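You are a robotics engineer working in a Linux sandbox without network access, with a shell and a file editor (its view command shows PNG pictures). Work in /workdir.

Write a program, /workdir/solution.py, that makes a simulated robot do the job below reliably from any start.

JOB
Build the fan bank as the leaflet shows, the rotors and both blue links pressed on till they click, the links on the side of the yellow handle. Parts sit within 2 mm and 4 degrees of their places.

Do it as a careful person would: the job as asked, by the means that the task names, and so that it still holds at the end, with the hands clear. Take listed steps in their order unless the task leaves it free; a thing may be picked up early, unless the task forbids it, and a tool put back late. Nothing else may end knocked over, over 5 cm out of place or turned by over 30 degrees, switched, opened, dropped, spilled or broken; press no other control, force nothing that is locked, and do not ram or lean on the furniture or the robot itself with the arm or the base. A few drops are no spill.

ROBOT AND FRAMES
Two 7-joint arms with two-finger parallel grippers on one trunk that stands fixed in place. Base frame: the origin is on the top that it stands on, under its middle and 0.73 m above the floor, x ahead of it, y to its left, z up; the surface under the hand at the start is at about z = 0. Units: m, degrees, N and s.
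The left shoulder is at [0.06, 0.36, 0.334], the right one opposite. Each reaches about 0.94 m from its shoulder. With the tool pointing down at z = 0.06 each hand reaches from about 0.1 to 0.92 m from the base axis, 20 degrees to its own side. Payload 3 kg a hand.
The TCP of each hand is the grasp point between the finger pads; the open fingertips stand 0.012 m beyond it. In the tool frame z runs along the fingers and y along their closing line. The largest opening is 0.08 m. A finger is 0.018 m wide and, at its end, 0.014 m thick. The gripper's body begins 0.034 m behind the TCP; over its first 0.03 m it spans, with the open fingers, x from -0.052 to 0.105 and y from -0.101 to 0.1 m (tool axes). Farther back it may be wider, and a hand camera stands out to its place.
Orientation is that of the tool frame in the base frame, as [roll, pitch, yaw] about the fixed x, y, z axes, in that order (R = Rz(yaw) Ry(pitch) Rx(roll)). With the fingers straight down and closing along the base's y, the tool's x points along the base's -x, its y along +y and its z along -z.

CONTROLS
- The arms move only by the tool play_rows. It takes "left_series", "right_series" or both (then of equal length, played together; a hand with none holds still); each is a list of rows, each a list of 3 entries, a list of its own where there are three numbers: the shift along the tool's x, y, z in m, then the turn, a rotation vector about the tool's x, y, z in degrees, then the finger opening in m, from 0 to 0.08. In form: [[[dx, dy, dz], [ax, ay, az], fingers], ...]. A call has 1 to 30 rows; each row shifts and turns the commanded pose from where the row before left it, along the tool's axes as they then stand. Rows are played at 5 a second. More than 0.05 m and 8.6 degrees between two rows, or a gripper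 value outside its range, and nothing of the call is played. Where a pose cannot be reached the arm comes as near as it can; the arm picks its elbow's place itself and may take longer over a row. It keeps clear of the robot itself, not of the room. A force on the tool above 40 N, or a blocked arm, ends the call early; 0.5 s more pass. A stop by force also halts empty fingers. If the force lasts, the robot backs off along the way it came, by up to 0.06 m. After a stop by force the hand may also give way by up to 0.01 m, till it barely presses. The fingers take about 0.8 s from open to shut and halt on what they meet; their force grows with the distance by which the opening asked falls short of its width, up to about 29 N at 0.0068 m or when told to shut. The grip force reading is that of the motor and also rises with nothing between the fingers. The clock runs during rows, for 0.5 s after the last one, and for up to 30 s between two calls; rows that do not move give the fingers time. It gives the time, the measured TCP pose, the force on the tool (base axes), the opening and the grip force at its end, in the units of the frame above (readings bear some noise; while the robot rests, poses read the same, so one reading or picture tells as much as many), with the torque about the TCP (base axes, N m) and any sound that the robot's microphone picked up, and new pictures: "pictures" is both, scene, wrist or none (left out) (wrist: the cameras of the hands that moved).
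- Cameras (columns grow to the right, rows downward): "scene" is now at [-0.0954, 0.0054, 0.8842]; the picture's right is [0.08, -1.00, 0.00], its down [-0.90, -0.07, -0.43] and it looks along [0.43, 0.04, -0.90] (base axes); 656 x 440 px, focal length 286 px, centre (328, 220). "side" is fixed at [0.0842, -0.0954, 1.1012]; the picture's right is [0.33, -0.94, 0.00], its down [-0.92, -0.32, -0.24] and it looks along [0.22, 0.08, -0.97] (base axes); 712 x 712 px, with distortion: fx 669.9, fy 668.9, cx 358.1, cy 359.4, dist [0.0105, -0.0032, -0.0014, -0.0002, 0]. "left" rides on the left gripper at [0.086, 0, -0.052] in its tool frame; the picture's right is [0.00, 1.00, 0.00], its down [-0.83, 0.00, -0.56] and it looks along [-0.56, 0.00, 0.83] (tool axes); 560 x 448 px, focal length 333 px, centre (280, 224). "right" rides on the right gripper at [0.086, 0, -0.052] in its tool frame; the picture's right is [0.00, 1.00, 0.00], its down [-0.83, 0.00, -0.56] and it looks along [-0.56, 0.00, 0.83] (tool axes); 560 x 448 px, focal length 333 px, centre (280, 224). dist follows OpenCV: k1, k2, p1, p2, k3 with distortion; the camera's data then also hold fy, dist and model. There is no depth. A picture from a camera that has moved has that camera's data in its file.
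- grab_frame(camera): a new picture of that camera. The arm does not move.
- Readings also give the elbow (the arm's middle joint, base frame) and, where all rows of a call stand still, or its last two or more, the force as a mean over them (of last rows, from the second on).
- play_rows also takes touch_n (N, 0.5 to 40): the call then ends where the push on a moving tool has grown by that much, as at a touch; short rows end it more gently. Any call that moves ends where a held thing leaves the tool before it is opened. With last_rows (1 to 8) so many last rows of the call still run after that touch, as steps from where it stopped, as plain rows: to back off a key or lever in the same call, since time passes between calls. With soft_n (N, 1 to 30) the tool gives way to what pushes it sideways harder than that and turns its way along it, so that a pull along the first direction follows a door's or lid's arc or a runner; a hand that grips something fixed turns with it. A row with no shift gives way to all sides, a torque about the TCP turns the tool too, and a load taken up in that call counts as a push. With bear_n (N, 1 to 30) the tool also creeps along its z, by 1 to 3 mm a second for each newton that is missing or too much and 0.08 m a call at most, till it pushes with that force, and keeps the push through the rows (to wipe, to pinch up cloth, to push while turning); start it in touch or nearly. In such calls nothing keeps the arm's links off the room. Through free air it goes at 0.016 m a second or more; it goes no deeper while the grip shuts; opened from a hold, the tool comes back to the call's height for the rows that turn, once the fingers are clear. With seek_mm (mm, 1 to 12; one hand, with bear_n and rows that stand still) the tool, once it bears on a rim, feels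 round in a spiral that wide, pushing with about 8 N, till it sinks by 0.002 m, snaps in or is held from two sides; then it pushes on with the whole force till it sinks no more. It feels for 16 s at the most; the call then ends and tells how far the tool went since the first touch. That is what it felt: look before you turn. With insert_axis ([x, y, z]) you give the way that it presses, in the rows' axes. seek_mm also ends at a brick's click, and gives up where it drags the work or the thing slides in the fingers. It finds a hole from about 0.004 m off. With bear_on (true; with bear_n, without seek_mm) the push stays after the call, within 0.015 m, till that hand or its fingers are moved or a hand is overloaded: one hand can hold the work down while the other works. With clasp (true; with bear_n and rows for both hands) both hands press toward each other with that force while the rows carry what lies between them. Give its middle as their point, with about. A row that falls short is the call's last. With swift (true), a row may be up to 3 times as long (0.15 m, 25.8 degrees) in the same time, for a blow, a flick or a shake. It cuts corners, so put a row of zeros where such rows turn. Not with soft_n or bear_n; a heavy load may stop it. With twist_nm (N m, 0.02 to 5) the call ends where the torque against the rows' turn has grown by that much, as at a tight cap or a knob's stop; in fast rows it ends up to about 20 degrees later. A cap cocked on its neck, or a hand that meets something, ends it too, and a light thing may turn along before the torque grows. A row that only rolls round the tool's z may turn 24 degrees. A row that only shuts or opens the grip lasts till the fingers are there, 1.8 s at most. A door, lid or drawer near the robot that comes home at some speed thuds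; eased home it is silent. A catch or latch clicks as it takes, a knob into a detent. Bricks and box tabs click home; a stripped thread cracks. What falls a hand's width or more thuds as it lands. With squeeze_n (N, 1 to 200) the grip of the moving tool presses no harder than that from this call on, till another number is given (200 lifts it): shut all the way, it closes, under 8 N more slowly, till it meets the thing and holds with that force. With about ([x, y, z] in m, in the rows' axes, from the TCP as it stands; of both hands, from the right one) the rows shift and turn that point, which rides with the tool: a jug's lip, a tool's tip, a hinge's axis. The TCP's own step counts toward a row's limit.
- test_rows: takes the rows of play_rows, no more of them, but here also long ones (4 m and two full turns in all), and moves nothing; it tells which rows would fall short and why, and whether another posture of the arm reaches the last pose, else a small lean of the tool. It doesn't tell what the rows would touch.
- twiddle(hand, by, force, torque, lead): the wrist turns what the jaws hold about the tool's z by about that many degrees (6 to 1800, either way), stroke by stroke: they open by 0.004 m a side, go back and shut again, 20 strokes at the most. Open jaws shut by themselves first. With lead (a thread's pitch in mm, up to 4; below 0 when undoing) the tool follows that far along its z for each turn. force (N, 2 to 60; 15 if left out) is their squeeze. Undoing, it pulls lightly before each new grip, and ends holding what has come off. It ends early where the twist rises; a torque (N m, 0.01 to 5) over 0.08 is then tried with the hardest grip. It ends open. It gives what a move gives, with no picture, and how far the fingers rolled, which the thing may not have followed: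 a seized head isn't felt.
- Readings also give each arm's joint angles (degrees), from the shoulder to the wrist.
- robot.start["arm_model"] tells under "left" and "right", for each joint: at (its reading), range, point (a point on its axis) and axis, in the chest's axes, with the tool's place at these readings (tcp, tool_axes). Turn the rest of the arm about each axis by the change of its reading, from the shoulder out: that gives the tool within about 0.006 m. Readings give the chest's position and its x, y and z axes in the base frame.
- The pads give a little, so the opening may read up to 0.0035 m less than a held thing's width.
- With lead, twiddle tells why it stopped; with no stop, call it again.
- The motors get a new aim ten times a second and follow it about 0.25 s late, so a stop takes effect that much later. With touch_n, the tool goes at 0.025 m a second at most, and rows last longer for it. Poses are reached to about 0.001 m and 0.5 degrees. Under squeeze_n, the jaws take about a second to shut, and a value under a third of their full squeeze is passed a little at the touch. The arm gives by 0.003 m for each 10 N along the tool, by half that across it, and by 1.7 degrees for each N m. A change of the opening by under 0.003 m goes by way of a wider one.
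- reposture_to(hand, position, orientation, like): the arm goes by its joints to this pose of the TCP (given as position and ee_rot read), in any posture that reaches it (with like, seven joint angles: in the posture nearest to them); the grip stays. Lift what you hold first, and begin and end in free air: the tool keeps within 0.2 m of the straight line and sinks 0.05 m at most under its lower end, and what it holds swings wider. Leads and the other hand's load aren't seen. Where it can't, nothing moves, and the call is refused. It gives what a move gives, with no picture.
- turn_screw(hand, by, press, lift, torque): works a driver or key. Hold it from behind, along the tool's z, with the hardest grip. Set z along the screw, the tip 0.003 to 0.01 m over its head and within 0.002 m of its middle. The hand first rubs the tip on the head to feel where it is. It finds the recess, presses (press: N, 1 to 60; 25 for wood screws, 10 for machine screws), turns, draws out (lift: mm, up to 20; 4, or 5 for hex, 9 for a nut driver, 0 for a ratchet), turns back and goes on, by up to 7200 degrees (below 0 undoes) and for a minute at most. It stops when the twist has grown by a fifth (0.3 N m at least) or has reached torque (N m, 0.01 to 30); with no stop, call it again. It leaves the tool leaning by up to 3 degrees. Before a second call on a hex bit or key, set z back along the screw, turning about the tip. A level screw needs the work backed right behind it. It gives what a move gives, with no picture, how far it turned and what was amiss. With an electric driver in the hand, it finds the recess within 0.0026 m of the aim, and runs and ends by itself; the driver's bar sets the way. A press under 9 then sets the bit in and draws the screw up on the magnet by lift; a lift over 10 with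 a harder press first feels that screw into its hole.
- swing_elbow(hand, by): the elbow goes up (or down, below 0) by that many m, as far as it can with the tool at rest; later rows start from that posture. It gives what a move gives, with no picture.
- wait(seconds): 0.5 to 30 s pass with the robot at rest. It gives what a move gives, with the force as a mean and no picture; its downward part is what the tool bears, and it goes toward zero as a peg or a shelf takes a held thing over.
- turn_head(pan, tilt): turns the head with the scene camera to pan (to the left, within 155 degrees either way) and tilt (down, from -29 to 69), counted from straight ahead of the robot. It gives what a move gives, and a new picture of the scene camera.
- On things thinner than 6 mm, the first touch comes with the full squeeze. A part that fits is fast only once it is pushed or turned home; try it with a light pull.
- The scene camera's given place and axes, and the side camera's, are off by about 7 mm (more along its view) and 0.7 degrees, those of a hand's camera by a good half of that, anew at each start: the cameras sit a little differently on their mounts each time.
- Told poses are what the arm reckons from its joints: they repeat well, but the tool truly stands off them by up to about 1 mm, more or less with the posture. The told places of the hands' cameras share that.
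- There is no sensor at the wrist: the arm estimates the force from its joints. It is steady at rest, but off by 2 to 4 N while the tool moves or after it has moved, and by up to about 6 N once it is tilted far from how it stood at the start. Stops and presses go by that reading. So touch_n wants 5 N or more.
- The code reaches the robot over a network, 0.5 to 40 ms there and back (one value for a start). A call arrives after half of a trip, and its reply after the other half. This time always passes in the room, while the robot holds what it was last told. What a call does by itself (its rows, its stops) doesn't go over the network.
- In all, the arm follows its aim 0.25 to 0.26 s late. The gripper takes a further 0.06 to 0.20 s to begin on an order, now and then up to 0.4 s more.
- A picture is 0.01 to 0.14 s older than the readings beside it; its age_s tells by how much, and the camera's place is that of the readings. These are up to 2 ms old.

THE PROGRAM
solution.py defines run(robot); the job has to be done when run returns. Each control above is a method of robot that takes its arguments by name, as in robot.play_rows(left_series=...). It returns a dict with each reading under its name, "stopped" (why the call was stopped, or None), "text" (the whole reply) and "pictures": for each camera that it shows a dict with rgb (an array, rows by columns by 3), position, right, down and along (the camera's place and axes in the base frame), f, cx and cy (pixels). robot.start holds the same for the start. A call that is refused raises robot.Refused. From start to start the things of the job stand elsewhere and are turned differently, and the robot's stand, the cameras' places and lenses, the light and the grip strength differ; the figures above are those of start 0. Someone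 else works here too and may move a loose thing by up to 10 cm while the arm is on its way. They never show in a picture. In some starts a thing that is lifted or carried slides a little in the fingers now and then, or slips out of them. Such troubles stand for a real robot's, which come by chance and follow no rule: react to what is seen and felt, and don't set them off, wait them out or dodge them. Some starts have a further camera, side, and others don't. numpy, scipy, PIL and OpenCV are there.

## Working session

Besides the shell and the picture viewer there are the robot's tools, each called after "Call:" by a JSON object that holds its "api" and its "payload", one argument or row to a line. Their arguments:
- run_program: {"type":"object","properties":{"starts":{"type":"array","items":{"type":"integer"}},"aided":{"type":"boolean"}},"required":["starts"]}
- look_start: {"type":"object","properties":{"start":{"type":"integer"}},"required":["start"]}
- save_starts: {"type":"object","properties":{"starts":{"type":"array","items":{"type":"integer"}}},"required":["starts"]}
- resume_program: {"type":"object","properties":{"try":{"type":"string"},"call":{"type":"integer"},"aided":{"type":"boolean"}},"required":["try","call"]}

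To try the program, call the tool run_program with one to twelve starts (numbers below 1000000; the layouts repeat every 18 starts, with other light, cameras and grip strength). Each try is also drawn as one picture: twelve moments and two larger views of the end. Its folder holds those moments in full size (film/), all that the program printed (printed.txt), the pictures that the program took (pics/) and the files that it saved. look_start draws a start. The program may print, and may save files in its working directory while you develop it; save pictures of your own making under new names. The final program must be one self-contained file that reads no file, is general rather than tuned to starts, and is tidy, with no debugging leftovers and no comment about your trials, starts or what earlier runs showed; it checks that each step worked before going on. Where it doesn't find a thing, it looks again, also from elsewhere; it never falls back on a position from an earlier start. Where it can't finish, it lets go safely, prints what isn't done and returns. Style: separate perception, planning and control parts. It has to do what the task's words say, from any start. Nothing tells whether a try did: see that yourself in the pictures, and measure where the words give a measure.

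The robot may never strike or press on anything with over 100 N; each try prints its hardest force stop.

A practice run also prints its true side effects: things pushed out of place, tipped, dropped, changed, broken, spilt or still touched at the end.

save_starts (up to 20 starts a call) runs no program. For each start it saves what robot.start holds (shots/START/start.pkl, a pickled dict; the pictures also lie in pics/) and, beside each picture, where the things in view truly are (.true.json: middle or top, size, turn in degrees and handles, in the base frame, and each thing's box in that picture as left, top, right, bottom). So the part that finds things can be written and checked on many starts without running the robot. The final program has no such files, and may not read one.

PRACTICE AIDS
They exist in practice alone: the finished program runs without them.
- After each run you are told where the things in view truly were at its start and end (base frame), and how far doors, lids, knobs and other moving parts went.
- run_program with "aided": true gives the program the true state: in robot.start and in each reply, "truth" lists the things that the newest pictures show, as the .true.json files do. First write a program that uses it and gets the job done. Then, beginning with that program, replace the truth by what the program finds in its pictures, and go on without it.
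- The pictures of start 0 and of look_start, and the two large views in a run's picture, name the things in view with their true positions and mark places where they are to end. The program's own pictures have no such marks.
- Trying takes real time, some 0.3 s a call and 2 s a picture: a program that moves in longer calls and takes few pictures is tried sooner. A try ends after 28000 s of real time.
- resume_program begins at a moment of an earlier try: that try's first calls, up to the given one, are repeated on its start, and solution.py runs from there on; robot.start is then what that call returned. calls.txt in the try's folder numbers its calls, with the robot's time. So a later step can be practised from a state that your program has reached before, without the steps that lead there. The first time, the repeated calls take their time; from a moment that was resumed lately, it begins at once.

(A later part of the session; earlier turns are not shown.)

View /workdir/v/scenes0.png

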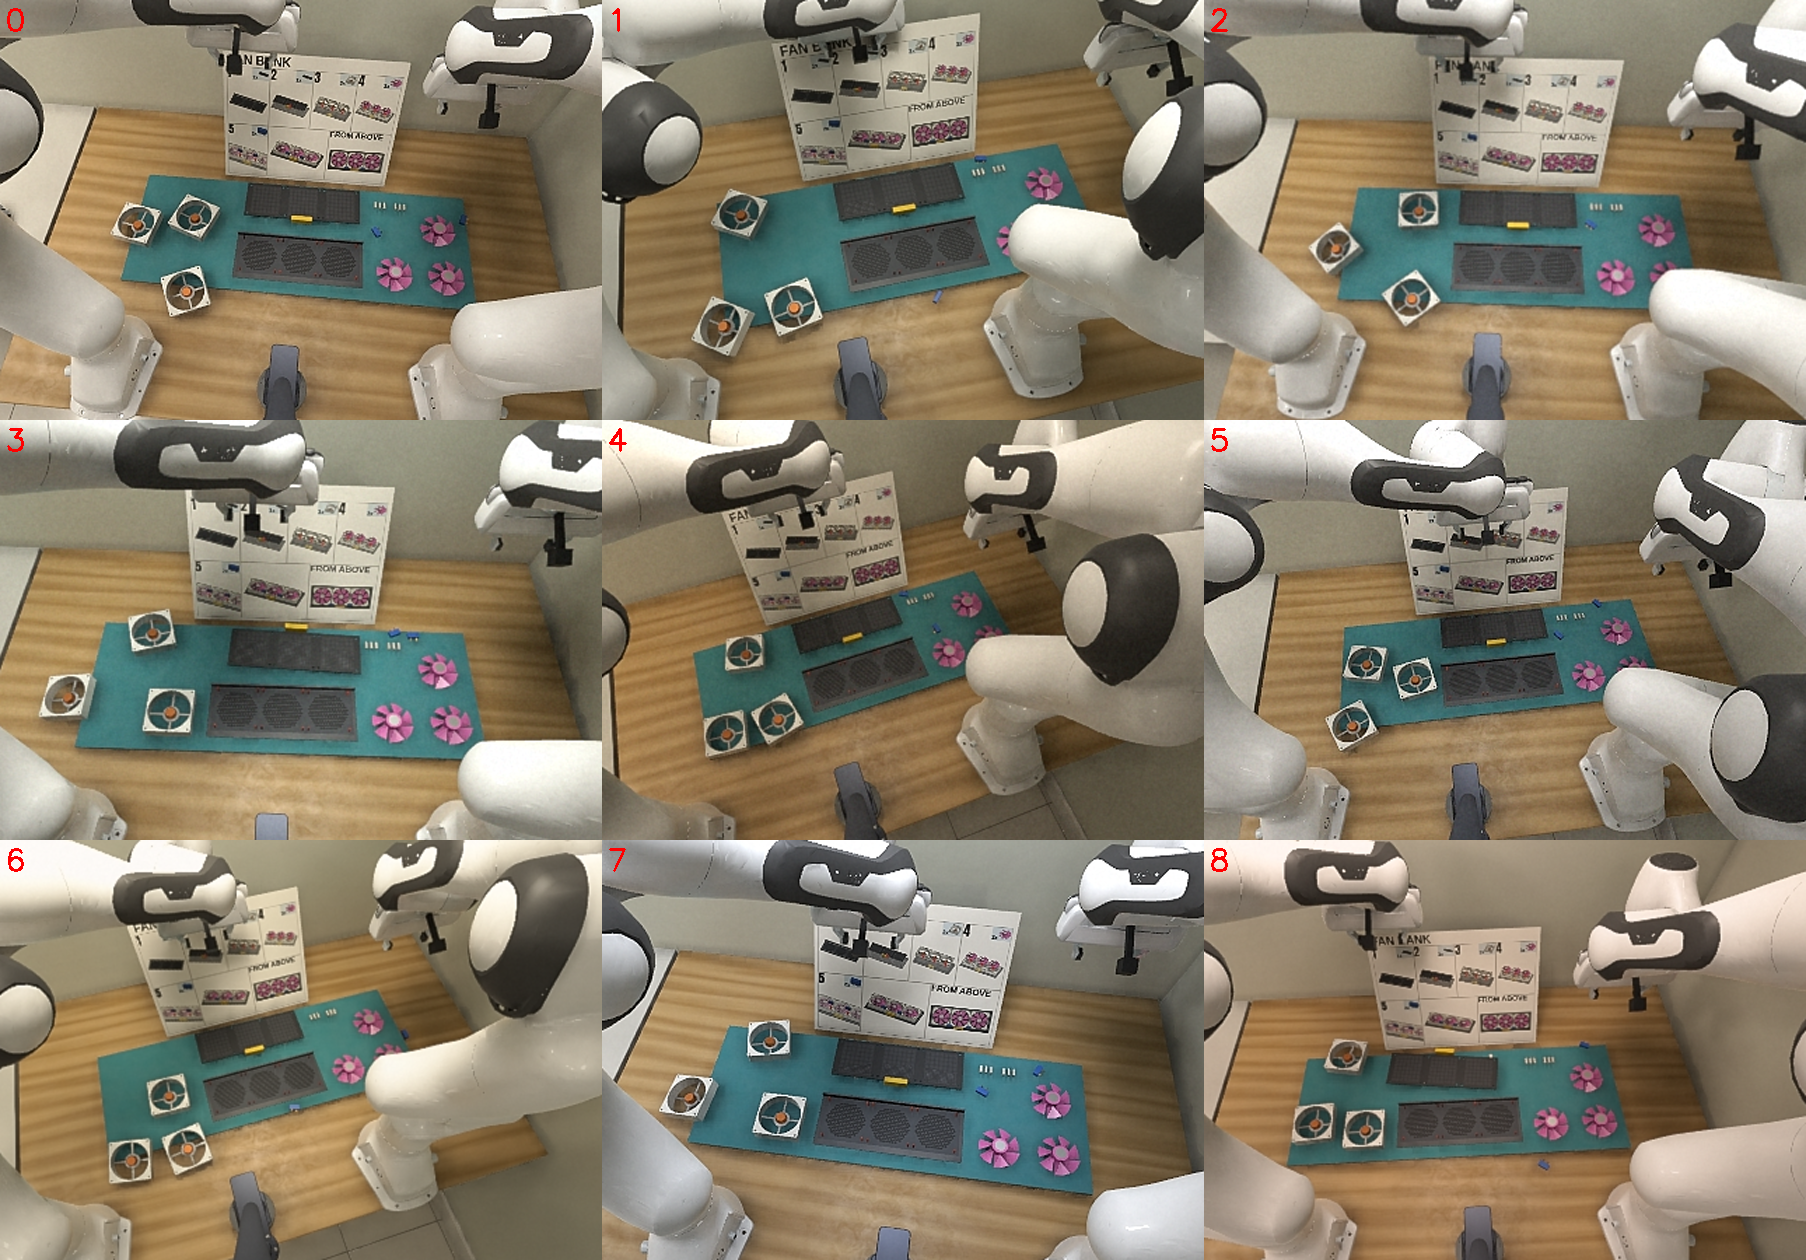

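View /workdir/v/scenes1.png

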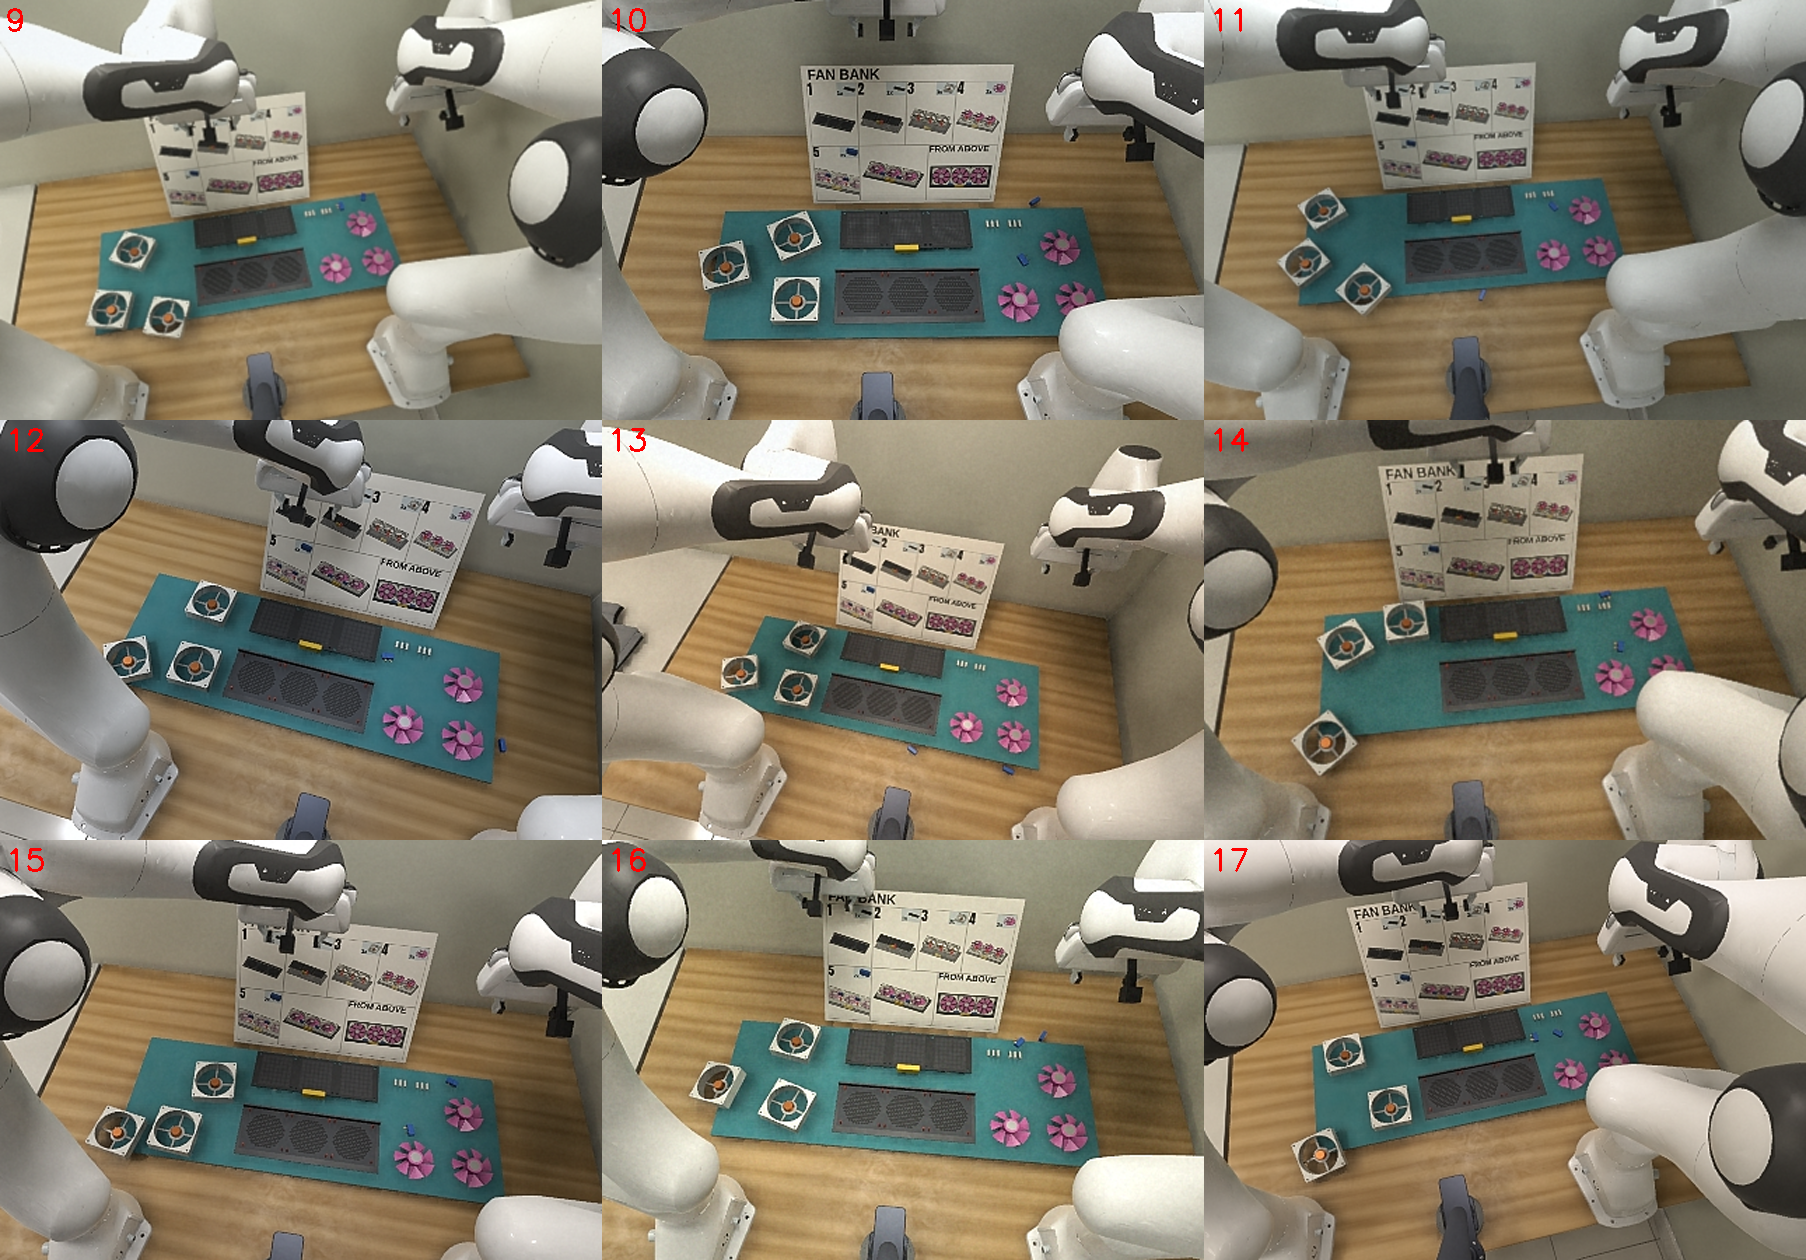

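```bash
cd /workdir; mkdir -p dev; cat > dev/base.py <<'EOF'
import numpy as np, cv2, pickle
from scipy.spatial.transform import Rotation as Rot

def rz(d): return Rot.from_euler('z', d, degrees=True).as_matrix()
def ry(d): return Rot.from_euler('y', d, degrees=True).as_matrix()
def rx(d): return Rot.from_euler('x', d, degrees=True).as_matrix()
DOWN = np.diag([-1.,1,-1])
CAMP = np.array([0.086,0,-0.052])
CAMA = np.array([-0.5624,0,0.8269])
def down(yaw=0, pitch=0, roll=0):
    return rz(yaw) @ ry(pitch) @ rx(roll) @ DOWN

class Arm:
    def __init__(s, bot, side):
        s.bot=bot; s.side=side; s.grip=0.08
    @property
    def p(s): return np.array(s.bot.last[s.side+'_position'])
    @property
    def R(s): return Rot.from_euler('xyz', s.bot.last[s.side+'_ee_rot'], degrees=True).as_matrix()
    @property
    def F(s): return np.array(s.bot.last[s.side+'_wrist_force'])
    @property
    def M(s): return np.array(s.bot.last[s.side+'_moment'])
    @property
    def w(s): return s.bot.last[s.side+'_width']
    @property
    def q(s): return s.bot.last[s.side+'_joint angles']
    def rows(s, way, step=0.04, turn=8., grip=None):
        p,R=s.p,s.R; out=[]
        for (p1,R1) in way:
            p1=np.array(p if p1 is None else p1,float); R1=R if R1 is None else R1
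            rv=Rot.from_matrix(R.T@R1).as_rotvec()
            n=max(1,int(np.ceil(np.linalg.norm(p1-p)/step)),int(np.ceil(np.degrees(np.linalg.norm(rv))/turn)))
            d=(p1-p)/n; dR=Rot.from_rotvec(rv/n).as_matrix()
            for i in range(n):
                out.append([(R.T@d).tolist(), np.degrees(rv/n).tolist(), s.grip])
                R=R@dR
            p=p1;R=R1
        return out
    def play(s, rows, **kw):
        for i in range(0,len(rows),30):
            r=s.bot.call('play_rows', **{s.side+'_series':rows[i:i+30]}, **kw)
            if r['stopped']: break
        return r
    def go(s, p=None, R=None, step=0.04, turn=8., grip=None, **kw):
        if grip is not None: s.grip=grip
        return s.play(s.rows([(p,R)],step,turn), **kw)
    def by(s, d, **kw): return s.go(s.p+np.array(d), None, **kw)
    def fingers(s, w, n=1, **kw):
        s.grip=w
        return s.play([[[0,0,0],[0,0,0],w]]*n, **kw)
    def look(s, name=None):
        r=s.bot.call('grab_frame', camera=s.side)
        pic=dict(r['pictures'][s.side]); pic['tp']=s.p; pic['tR']=s.R; pic['truth']=r.get('truth')
        if name: pickle.dump(pic,open(name+'.pkl','wb'))
        return pic
    def view(s, target, dist, R, name=None):
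        cam=np.array(target)-dist*(R@CAMA)
        s.go(cam-R@CAMP, R)
        return s.look(name)
    def st(s, tag=''):
        L=s.bot.last
        print(tag, s.side, 'p',s.p,'rot',L[s.side+'_ee_rot'],'F',s.F,'M',s.M,'w',s.w,'gf',L[s.side+'_grip_force'],'t',L['clock'],'stopped',L['stopped'])

class Bot:
    def __init__(s, robot, verbose=False):
        s.robot=robot; s.last=dict(robot.start); s.L=Arm(s,'left'); s.R=Arm(s,'right'); s.verbose=verbose; s.n=0
        s.L.grip=min(0.08,s.L.w); s.R.grip=min(0.08,s.R.w)
    def call(s, name, **kw):
        r=getattr(s.robot,name)(**kw)
        s.n+=1
        s.last.update(r)
        if s.verbose:
            extra=[l for l in r['text'].split('\n') if not l.startswith(('left_','right_','chest','head','clock'))]
            if extra: print('[%d %s]'%(s.n,name),' | '.join(extra)[:600])
        return r
EOF
cat > dev/e1.py <<'EOF'
def run(robot):
    b=Bot(robot,True); L,R=b.L,b.R
    R.go([0.40,-0.40,0.3],down())
    L.go([0.40,0.10,0.34],down())
    print(b.last['text']); print(b.last.keys())
    # leaflet
    Rl=down(0,-36)
    def lf(y,z): return [0.533+z*0.364,y,z]
    L.view(lf(-0.015,0.14),0.30,down(0,-26),'leaf_all')
    for y in (0.135,0.035,-0.065,-0.165):
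        L.view(lf(y,0.17),0.15,Rl,'leaf_a%d'%int(y*1000))
    for y in (-0.15,-0.015,0.12):
        L.view(lf(y,0.06),0.16,down(0,-10),'leaf_b%d'%int(y*1000))
    L.go([0.40,0.10,0.25],down())
    V=down(0,34)
    L.view([0.296,-0.015,0.02],0.25,down(),'car0')
    L.view([0.296,0.09,0.02],0.15,down(),'car1')
    L.view([0.296,-0.015,0.02],0.15,down(),'car2')
    L.view([0.296,0.035,0.02],0.15,down(0,25),'car3')
    L.view([0.40,-0.015,0.03],0.14,down(),'fil0')
    L.view([0.44,0.09,0.03],0.15,down(),'fil1')
    L.view([0.383,0.248,0.03],0.15,down(),'hou0')
    L.view([0.383,0.248,0.03],0.15,down(0,34),'hou1')
    L.view([0.383,0.248,0.03],0.17,down(0,-20),'hou2')
    L.go([0.40,0.30,0.3],down())
    R.view([0.28,-0.24,0.03],0.15,down(),'rot0')
    R.view([0.28,-0.24,0.03],0.15,down(0,34),'rot1')
    R.view([0.39,-0.203,0.02],0.125,down(),'lnk0')
    R.view([0.39,-0.203,0.02],0.125,down(60),'lnk1')
    R.view([0.39,-0.203,0.02],0.125,down(-60),'lnk2')
    R.view([0.442,-0.42,0.02],0.125,down(0),'lnk3')
    R.view([0.442,-0.42,0.02],0.125,down(70),'lnk4')
    R.view([0.46,-0.24,0.02],0.14,down(0),'rack')
    R.view([0.296,-0.15,0.02],0.2,down(80,-10),'car4')
    R.go([0.40,-0.40,0.3],down())
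EOF
cat dev/base.py dev/e1.py > solution.py
```

```text
(no output)
```

Call:
{"api": "run_program", "payload": {
  "starts": [0],
  "aided": true
}}

```text
start 0: the program ran to its end; ended at 53 s after 57 calls; force stops 0; side effects: none; picture: runs/002_start0/film.png
truly, at the start (base frame, m): dust filter middle [0.446, -0.015, 0.032], turned -90.0 degrees; fan housing middle [0.192, 0.234, 0.023], turned 23.0 degrees; fan housing middle [0.351, 0.384, 0.027], turned -101.0 degrees; fan housing middle [0.383, 0.248, 0.027], turned -21.0 degrees; pink rotor middle [0.28, -0.24, 0.024], turned -90.0 degrees; pink rotor middle [0.28, -0.36, 0.024], turned -90.0 degrees; pink rotor middle [0.405, -0.35, 0.024], turned -90.0 degrees; blue link middle [0.442, -0.42, 0.019], turned 162.0 degrees; blue link middle [0.39, -0.203, 0.019], turned -150.0 degrees; fan leaflet middle [0.63, -0.015, 0.133], turned -90.0 degrees; teal work board middle [0.36, -0.015, 0.012], turned -90.0 degrees; fan carrier middle [0.296, -0.015, 0.024], turned -90.0 degrees
truly, at the end (base frame, m): dust filter middle [0.446, -0.015, 0.032], turned -90.0 degrees; fan housing middle [0.192, 0.234, 0.023], turned 23.0 degrees; fan housing middle [0.351, 0.384, 0.027], turned -101.0 degrees; fan housing middle [0.383, 0.248, 0.027], turned -20.0 degrees; pink rotor middle [0.32, -0.266, 0.024], turned -90.0 degrees; pink rotor middle [0.28, -0.36, 0.024], turned -90.0 degrees; pink rotor middle [0.405, -0.35, 0.024], turned -90.0 degrees; blue link middle [0.442, -0.42, 0.019], turned 162.0 degrees; blue link middle [0.39, -0.203, 0.019], turned -149.0 degrees; fan carrier middle [0.296, -0.015, 0.024], turned -90.0 degrees; teal work board middle [0.36, -0.015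, 0.012], turned -90.0 degrees; fan leaflet middle [0.63, -0.015, 0.133], turned -90.0 degrees
ool's z of: [260.0, -100.0]
[25 grab_frame] taken
[26 play_rows] left joints allow a turn about the tool's z of: [230.0, -120.0]
[27 grab_frame] taken
[28 play_rows] left joints allow a turn about the tool's z of: [240.0, -110.0]
[29 grab_frame] taken
[30 play_rows] left joints allow a turn about the tool's z of: [230.0, -130.0]
[31 grab_frame] taken
[32 play_rows] left joints allow a turn about the tool's z of: [220.0, -150.0]
[33 grab_frame] taken
[34 play_rows] left joints allow a turn about the tool's z of: [210.0, -150.0]
[35 grab_frame] taken
[36 play_rows] left joints allow a turn about the tool's z of: [70.0, -60.0] | stops so far: 1 | stopped in row 7 (left hand): the arm was blocked (arm near the robot's body); the commanded pose is now the measured one
[37 grab_frame] taken
[38 play_rows] left joints allow a turn about the tool's z of: [270.0, -100.0] | stops so far: 1
[39 play_rows] right hand out of reach, approached as far as the arm can: row 7 (row 7: the arm would meet the robot's body; short by 0.021 m and 0.0 degrees) | right joints allow a turn about the tool's z of: [0.0, -180.0] | stops so far: 1
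[40 grab_frame] taken
[41 play_rows] right hand out of reach, approached as far as the arm can: row 2 (row 2: the arm would meet the robot's body; short by 0.01 m and 6.0 degrees) | right joints allow a turn about the tool's z of: [50.0, -210.0] | stops so far: 1
[42 grab_frame] taken
[43 play_rows] right joints allow a turn about the tool's z of: [30.0, -220.0] | stops so far: 1
[44 grab_frame] taken
[45 play_rows] right joints allow a turn about the tool's z of: [60.0, -170.0] | stops so far: 1
[46 grab_frame] taken
[47 play_rows] right joints allow a turn about the tool's z of: [40.0, -280.0] | stops so far: 1
[48 grab_frame] taken
[49 play_rows] right joints allow a turn about the tool's z of: [180.0, -190.0] | stops so far: 1
[50 grab_frame] taken
[51 play_rows] right joints allow a turn about the tool's z of: [240.0, -120.0] | stops so far: 1
[52 grab_frame] taken
[53 play_rows] right joints allow a turn about the tool's z of: [150.0, -220.0] | stops so far: 1
[54 grab_frame] taken
[55 play_rows] right joints allow a turn about the tool's z of: [220.0, -100.0] | stops so far: 1
[56 grab_frame] taken
[57 play_rows] right hand out of reach, approached as far as the arm can: row 5 (row 5: the arm would meet the robot's body; short by 0.015 m and 4.0 degrees) | right joints allow a turn about the tool's z of: [0.0, -140.0] | stops so far: 1
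```

```bash
cd /workdir; ls runs/002_start0 runs/002_start0/*/ | head -120; head -50 runs/002_start0/printed.txt; cat runs/002_start0/calls.txt | head -20
```

```text
runs/002_start0:
calls.txt
car0.pkl
car1.pkl
car2.pkl
car3.pkl
car4.pkl
fil0.pkl
fil1.pkl
film
film.png
hou0.pkl
hou1.pkl
hou2.pkl
leaf_a-165.pkl
leaf_a-65.pkl
leaf_a135.pkl
leaf_a35.pkl
leaf_all.pkl
leaf_b-15.pkl
leaf_b-150.pkl
leaf_b120.pkl
lnk0.pkl
lnk1.pkl
lnk2.pkl
lnk3.pkl
lnk4.pkl
pics
printed.txt
rack.pkl
rot0.pkl
rot1.pkl
solution.py

runs/002_start0/film/:
00_0s.png
01_6s.png
02_12s.png
03_12s.png
04_18s.png
05_23s.png
06_28s.png
07_34s.png
08_41s.png
09_41s.png
10_48s.png
11_53s.png

runs/002_start0/pics/:
000_left.json
000_left.png
000_right.json
000_right.png
000_scene.json
000_scene.png
000_side.json
000_side.png
004_left.json
004_left.png
007_left.json
007_left.png
009_left.json
009_left.png
011_left.json
011_left.png
013_left.json
013_left.png
015_left.json
015_left.png
018_left.json
018_left.png
020_left.json
020_left.png
023_left.json
023_left.png
026_left.json
026_left.png
028_left.json
028_left.png
030_left.json
030_left.png
032_left.json
032_left.png
035_left.json
035_left.png
037_left.json
037_left.png
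039_left.json
039_left.png
042_left.json
042_left.png
045_right.json
045_right.png
048_right.json
048_right.png
050_right.json
050_right.png
052_right.json
052_right.png
055_right.json
055_right.png
057_right.json
057_right.png
059_right.json
059_right.png
062_right.json
062_right.png
064_right.json
064_right.png
[1 play_rows] right joints allow a turn about the tool's z of: [180.0, -260.0]
[2 play_rows] left joints allow a turn about the tool's z of: [290.0, -90.0]
clock: 3.0
left_position: [0.4, 0.1003, 0.3396]
left_ee_rot: [180.0, 0.1, -180.0]
left_wrist_force: [0.5, 1.3, 0.8]
left_moment: [0.01, -0.03, -0.34]
left_width: 0.0801
left_grip_force: 0.0
left_joint angles: [24.4, -21.6, 12.1, 139.7, 5.0, 61.5, 33.3]
left_elbow: [0.015, 0.3609, 0.6581]
right_position: [0.4002, -0.4001, 0.2998]
right_ee_rot: [-180.0, 0.0, -180.0]
right_wrist_force: [-0.1, -0.9, -0.2]
right_moment: [0.19, 0.01, 0.0]
right_width: 0.0801
right_grip_force: 0.0
right_joint angles: [-3.4, -35.3, -3.3, 157.1, -2.2, 58.2, -5.0]
right_elbow: [-0.0561, -0.358, 0.6391]
left joints allow a turn about the tool's z of: [290.0, -90.0]
chest position: [-0.0, -0.0001, 0.334]
chest axes: [[1.0, 0.0001, 0.0], [-0.0001, 1.0, 0.0], [0.0, 0.0, 1.0]]
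head pan, tilt: [4.7, 64.5]
dict_keys(['stopped', 'text', 'clock', 'left_position', 'left_ee_rot', 'left_wrist_force', 'left_moment', 'left_width', 'left_grip_force', 'left_joint angles', 'left_elbow', 'right_position', 'right_ee_rot', 'right_wrist_force', 'right_moment', 'right_width', 'right_grip_force', 'right_joint angles', 'right_elbow', 'chest position', 'chest axes', 'head pan, tilt', 'truth', 'pictures', 'arm_model', "right joints allow a turn about the tool's z of", "left joints allow a turn about the tool's z of"])
[3 play_rows] left joints allow a turn about the tool's z of: [280.0, -100.0]
[4 grab_frame] taken
[5 play_rows] left joints allow a turn about the tool's z of: [300.0, -30.0]
[6 grab_frame] taken
[7 play_rows] left joints allow a turn about the tool's z of: [300.0, -20.0]
[8 grab_frame] taken
[9 play_rows] left joints allow a turn about the tool's z of: [300.0, -20.0]
[10 grab_frame] taken
[11 play_rows] left joints allow a turn about the tool's z of: [300.0, -20.0]
[12 grab_frame] taken
[13 play_rows] left joints allow a turn about the tool's z of: [290.0, -100.0]
[14 grab_frame] taken
[15 play_rows] left joints allow a turn about the tool's z of: [290.0, -110.0]
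[16 grab_frame] taken
[17 play_rows] left joints allow a turn about the tool's z of: [280.0, -70.0]
[18 grab_frame] taken
[19 play_rows] left joints allow a turn about the tool's z of: [240.0, -120.0]
[20 play_rows] left joints allow a turn about the tool's z of: [270.0, -100.0]
[21 grab_frame] taken
[22 play_rows] left joints allow a turn about the tool's z of: [250.0, -120.0]
[23 grab_frame] taken
[24 play_rows] left joints allow a turn about the tool's z of: [260.0, -100.0]
[25 grab_frame] taken
[26 play_rows] left joints allow a turn about the tool's z of: [230.0, -120.0]
[27 grab_frame] taken
[28 play_rows] left joints allow a turn about the tool's z of: [240.0, -110.0]
1 1.4 s play_rows
2 3.0 s play_rows
3 4.3 s play_rows
4 4.3 s grab_frame
5 6.2 s play_rows
6 6.2 s grab_frame
7 7.3 s play_rows
8 7.3 s grab_frame
9 8.4 s play_rows
10 8.4 s grab_frame
11 9.5 s play_rows
12 9.5 s grab_frame
13 10.8 s play_rows
14 10.8 s grab_frame
15 12.2 s play_rows
16 12.2 s grab_frame
17 13.5 s play_rows
18 13.5 s grab_frame
19 15.0 s play_rows
20 16.7 s play_rows
```

```bash
cd /workdir; cat > dev/mont.py <<'EOF'
import sys,pickle,cv2,numpy as np,os
# usage: mont.py out dir cols scale names...
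out,d,cols,sc=sys.argv[1],sys.argv[2],int(sys.argv[3]),float(sys.argv[4])
ims=[]
for n in sys.argv[5:]:
    if n.endswith('.png'): im=cv2.imread(os.path.join(d,n))
    else: im=pickle.load(open(os.path.join(d,n+'.pkl'),'rb'))['rgb'][::-1,::-1,::-1].copy()
    im=cv2.resize(im,None,fx=sc,fy=sc,interpolation=cv2.INTER_CUBIC if sc>1 else cv2.INTER_AREA)
    cv2.putText(im,n,(5,20),0,0.6,(0,0,255),2); ims.append(im)
H=max(i.shape[0] for i in ims);W=max(i.shape[1] for i in ims)
ims=[cv2.copyMakeBorder(i,0,H-i.shape[0],0,W-i.shape[1],0) for i in ims]
while len(ims)%cols: ims.append(np.zeros_like(ims[0]))
cv2.imwrite('v/'+out+'.png',np.vstack([np.hstack(ims[i:i+cols]) for i in range(0,len(ims),cols)]))
EOF
python3 dev/mont.py a runs/002_start0 2 1.5 leaf_a135 leaf_a35 leaf_a-65 leaf_a-165;python3 dev/mont.py b runs/002_start0 2 1.5 leaf_all leaf_b120 leaf_b-15 leaf_b-150; python3 dev/mont.py c runs/002_start0 2 1.5 car0 car1 car2 car3;  python3 dev/mont.py d runs/002_start0 2 1.5 fil0 fil1 hou0 hou1
```

```text
(no output)
```

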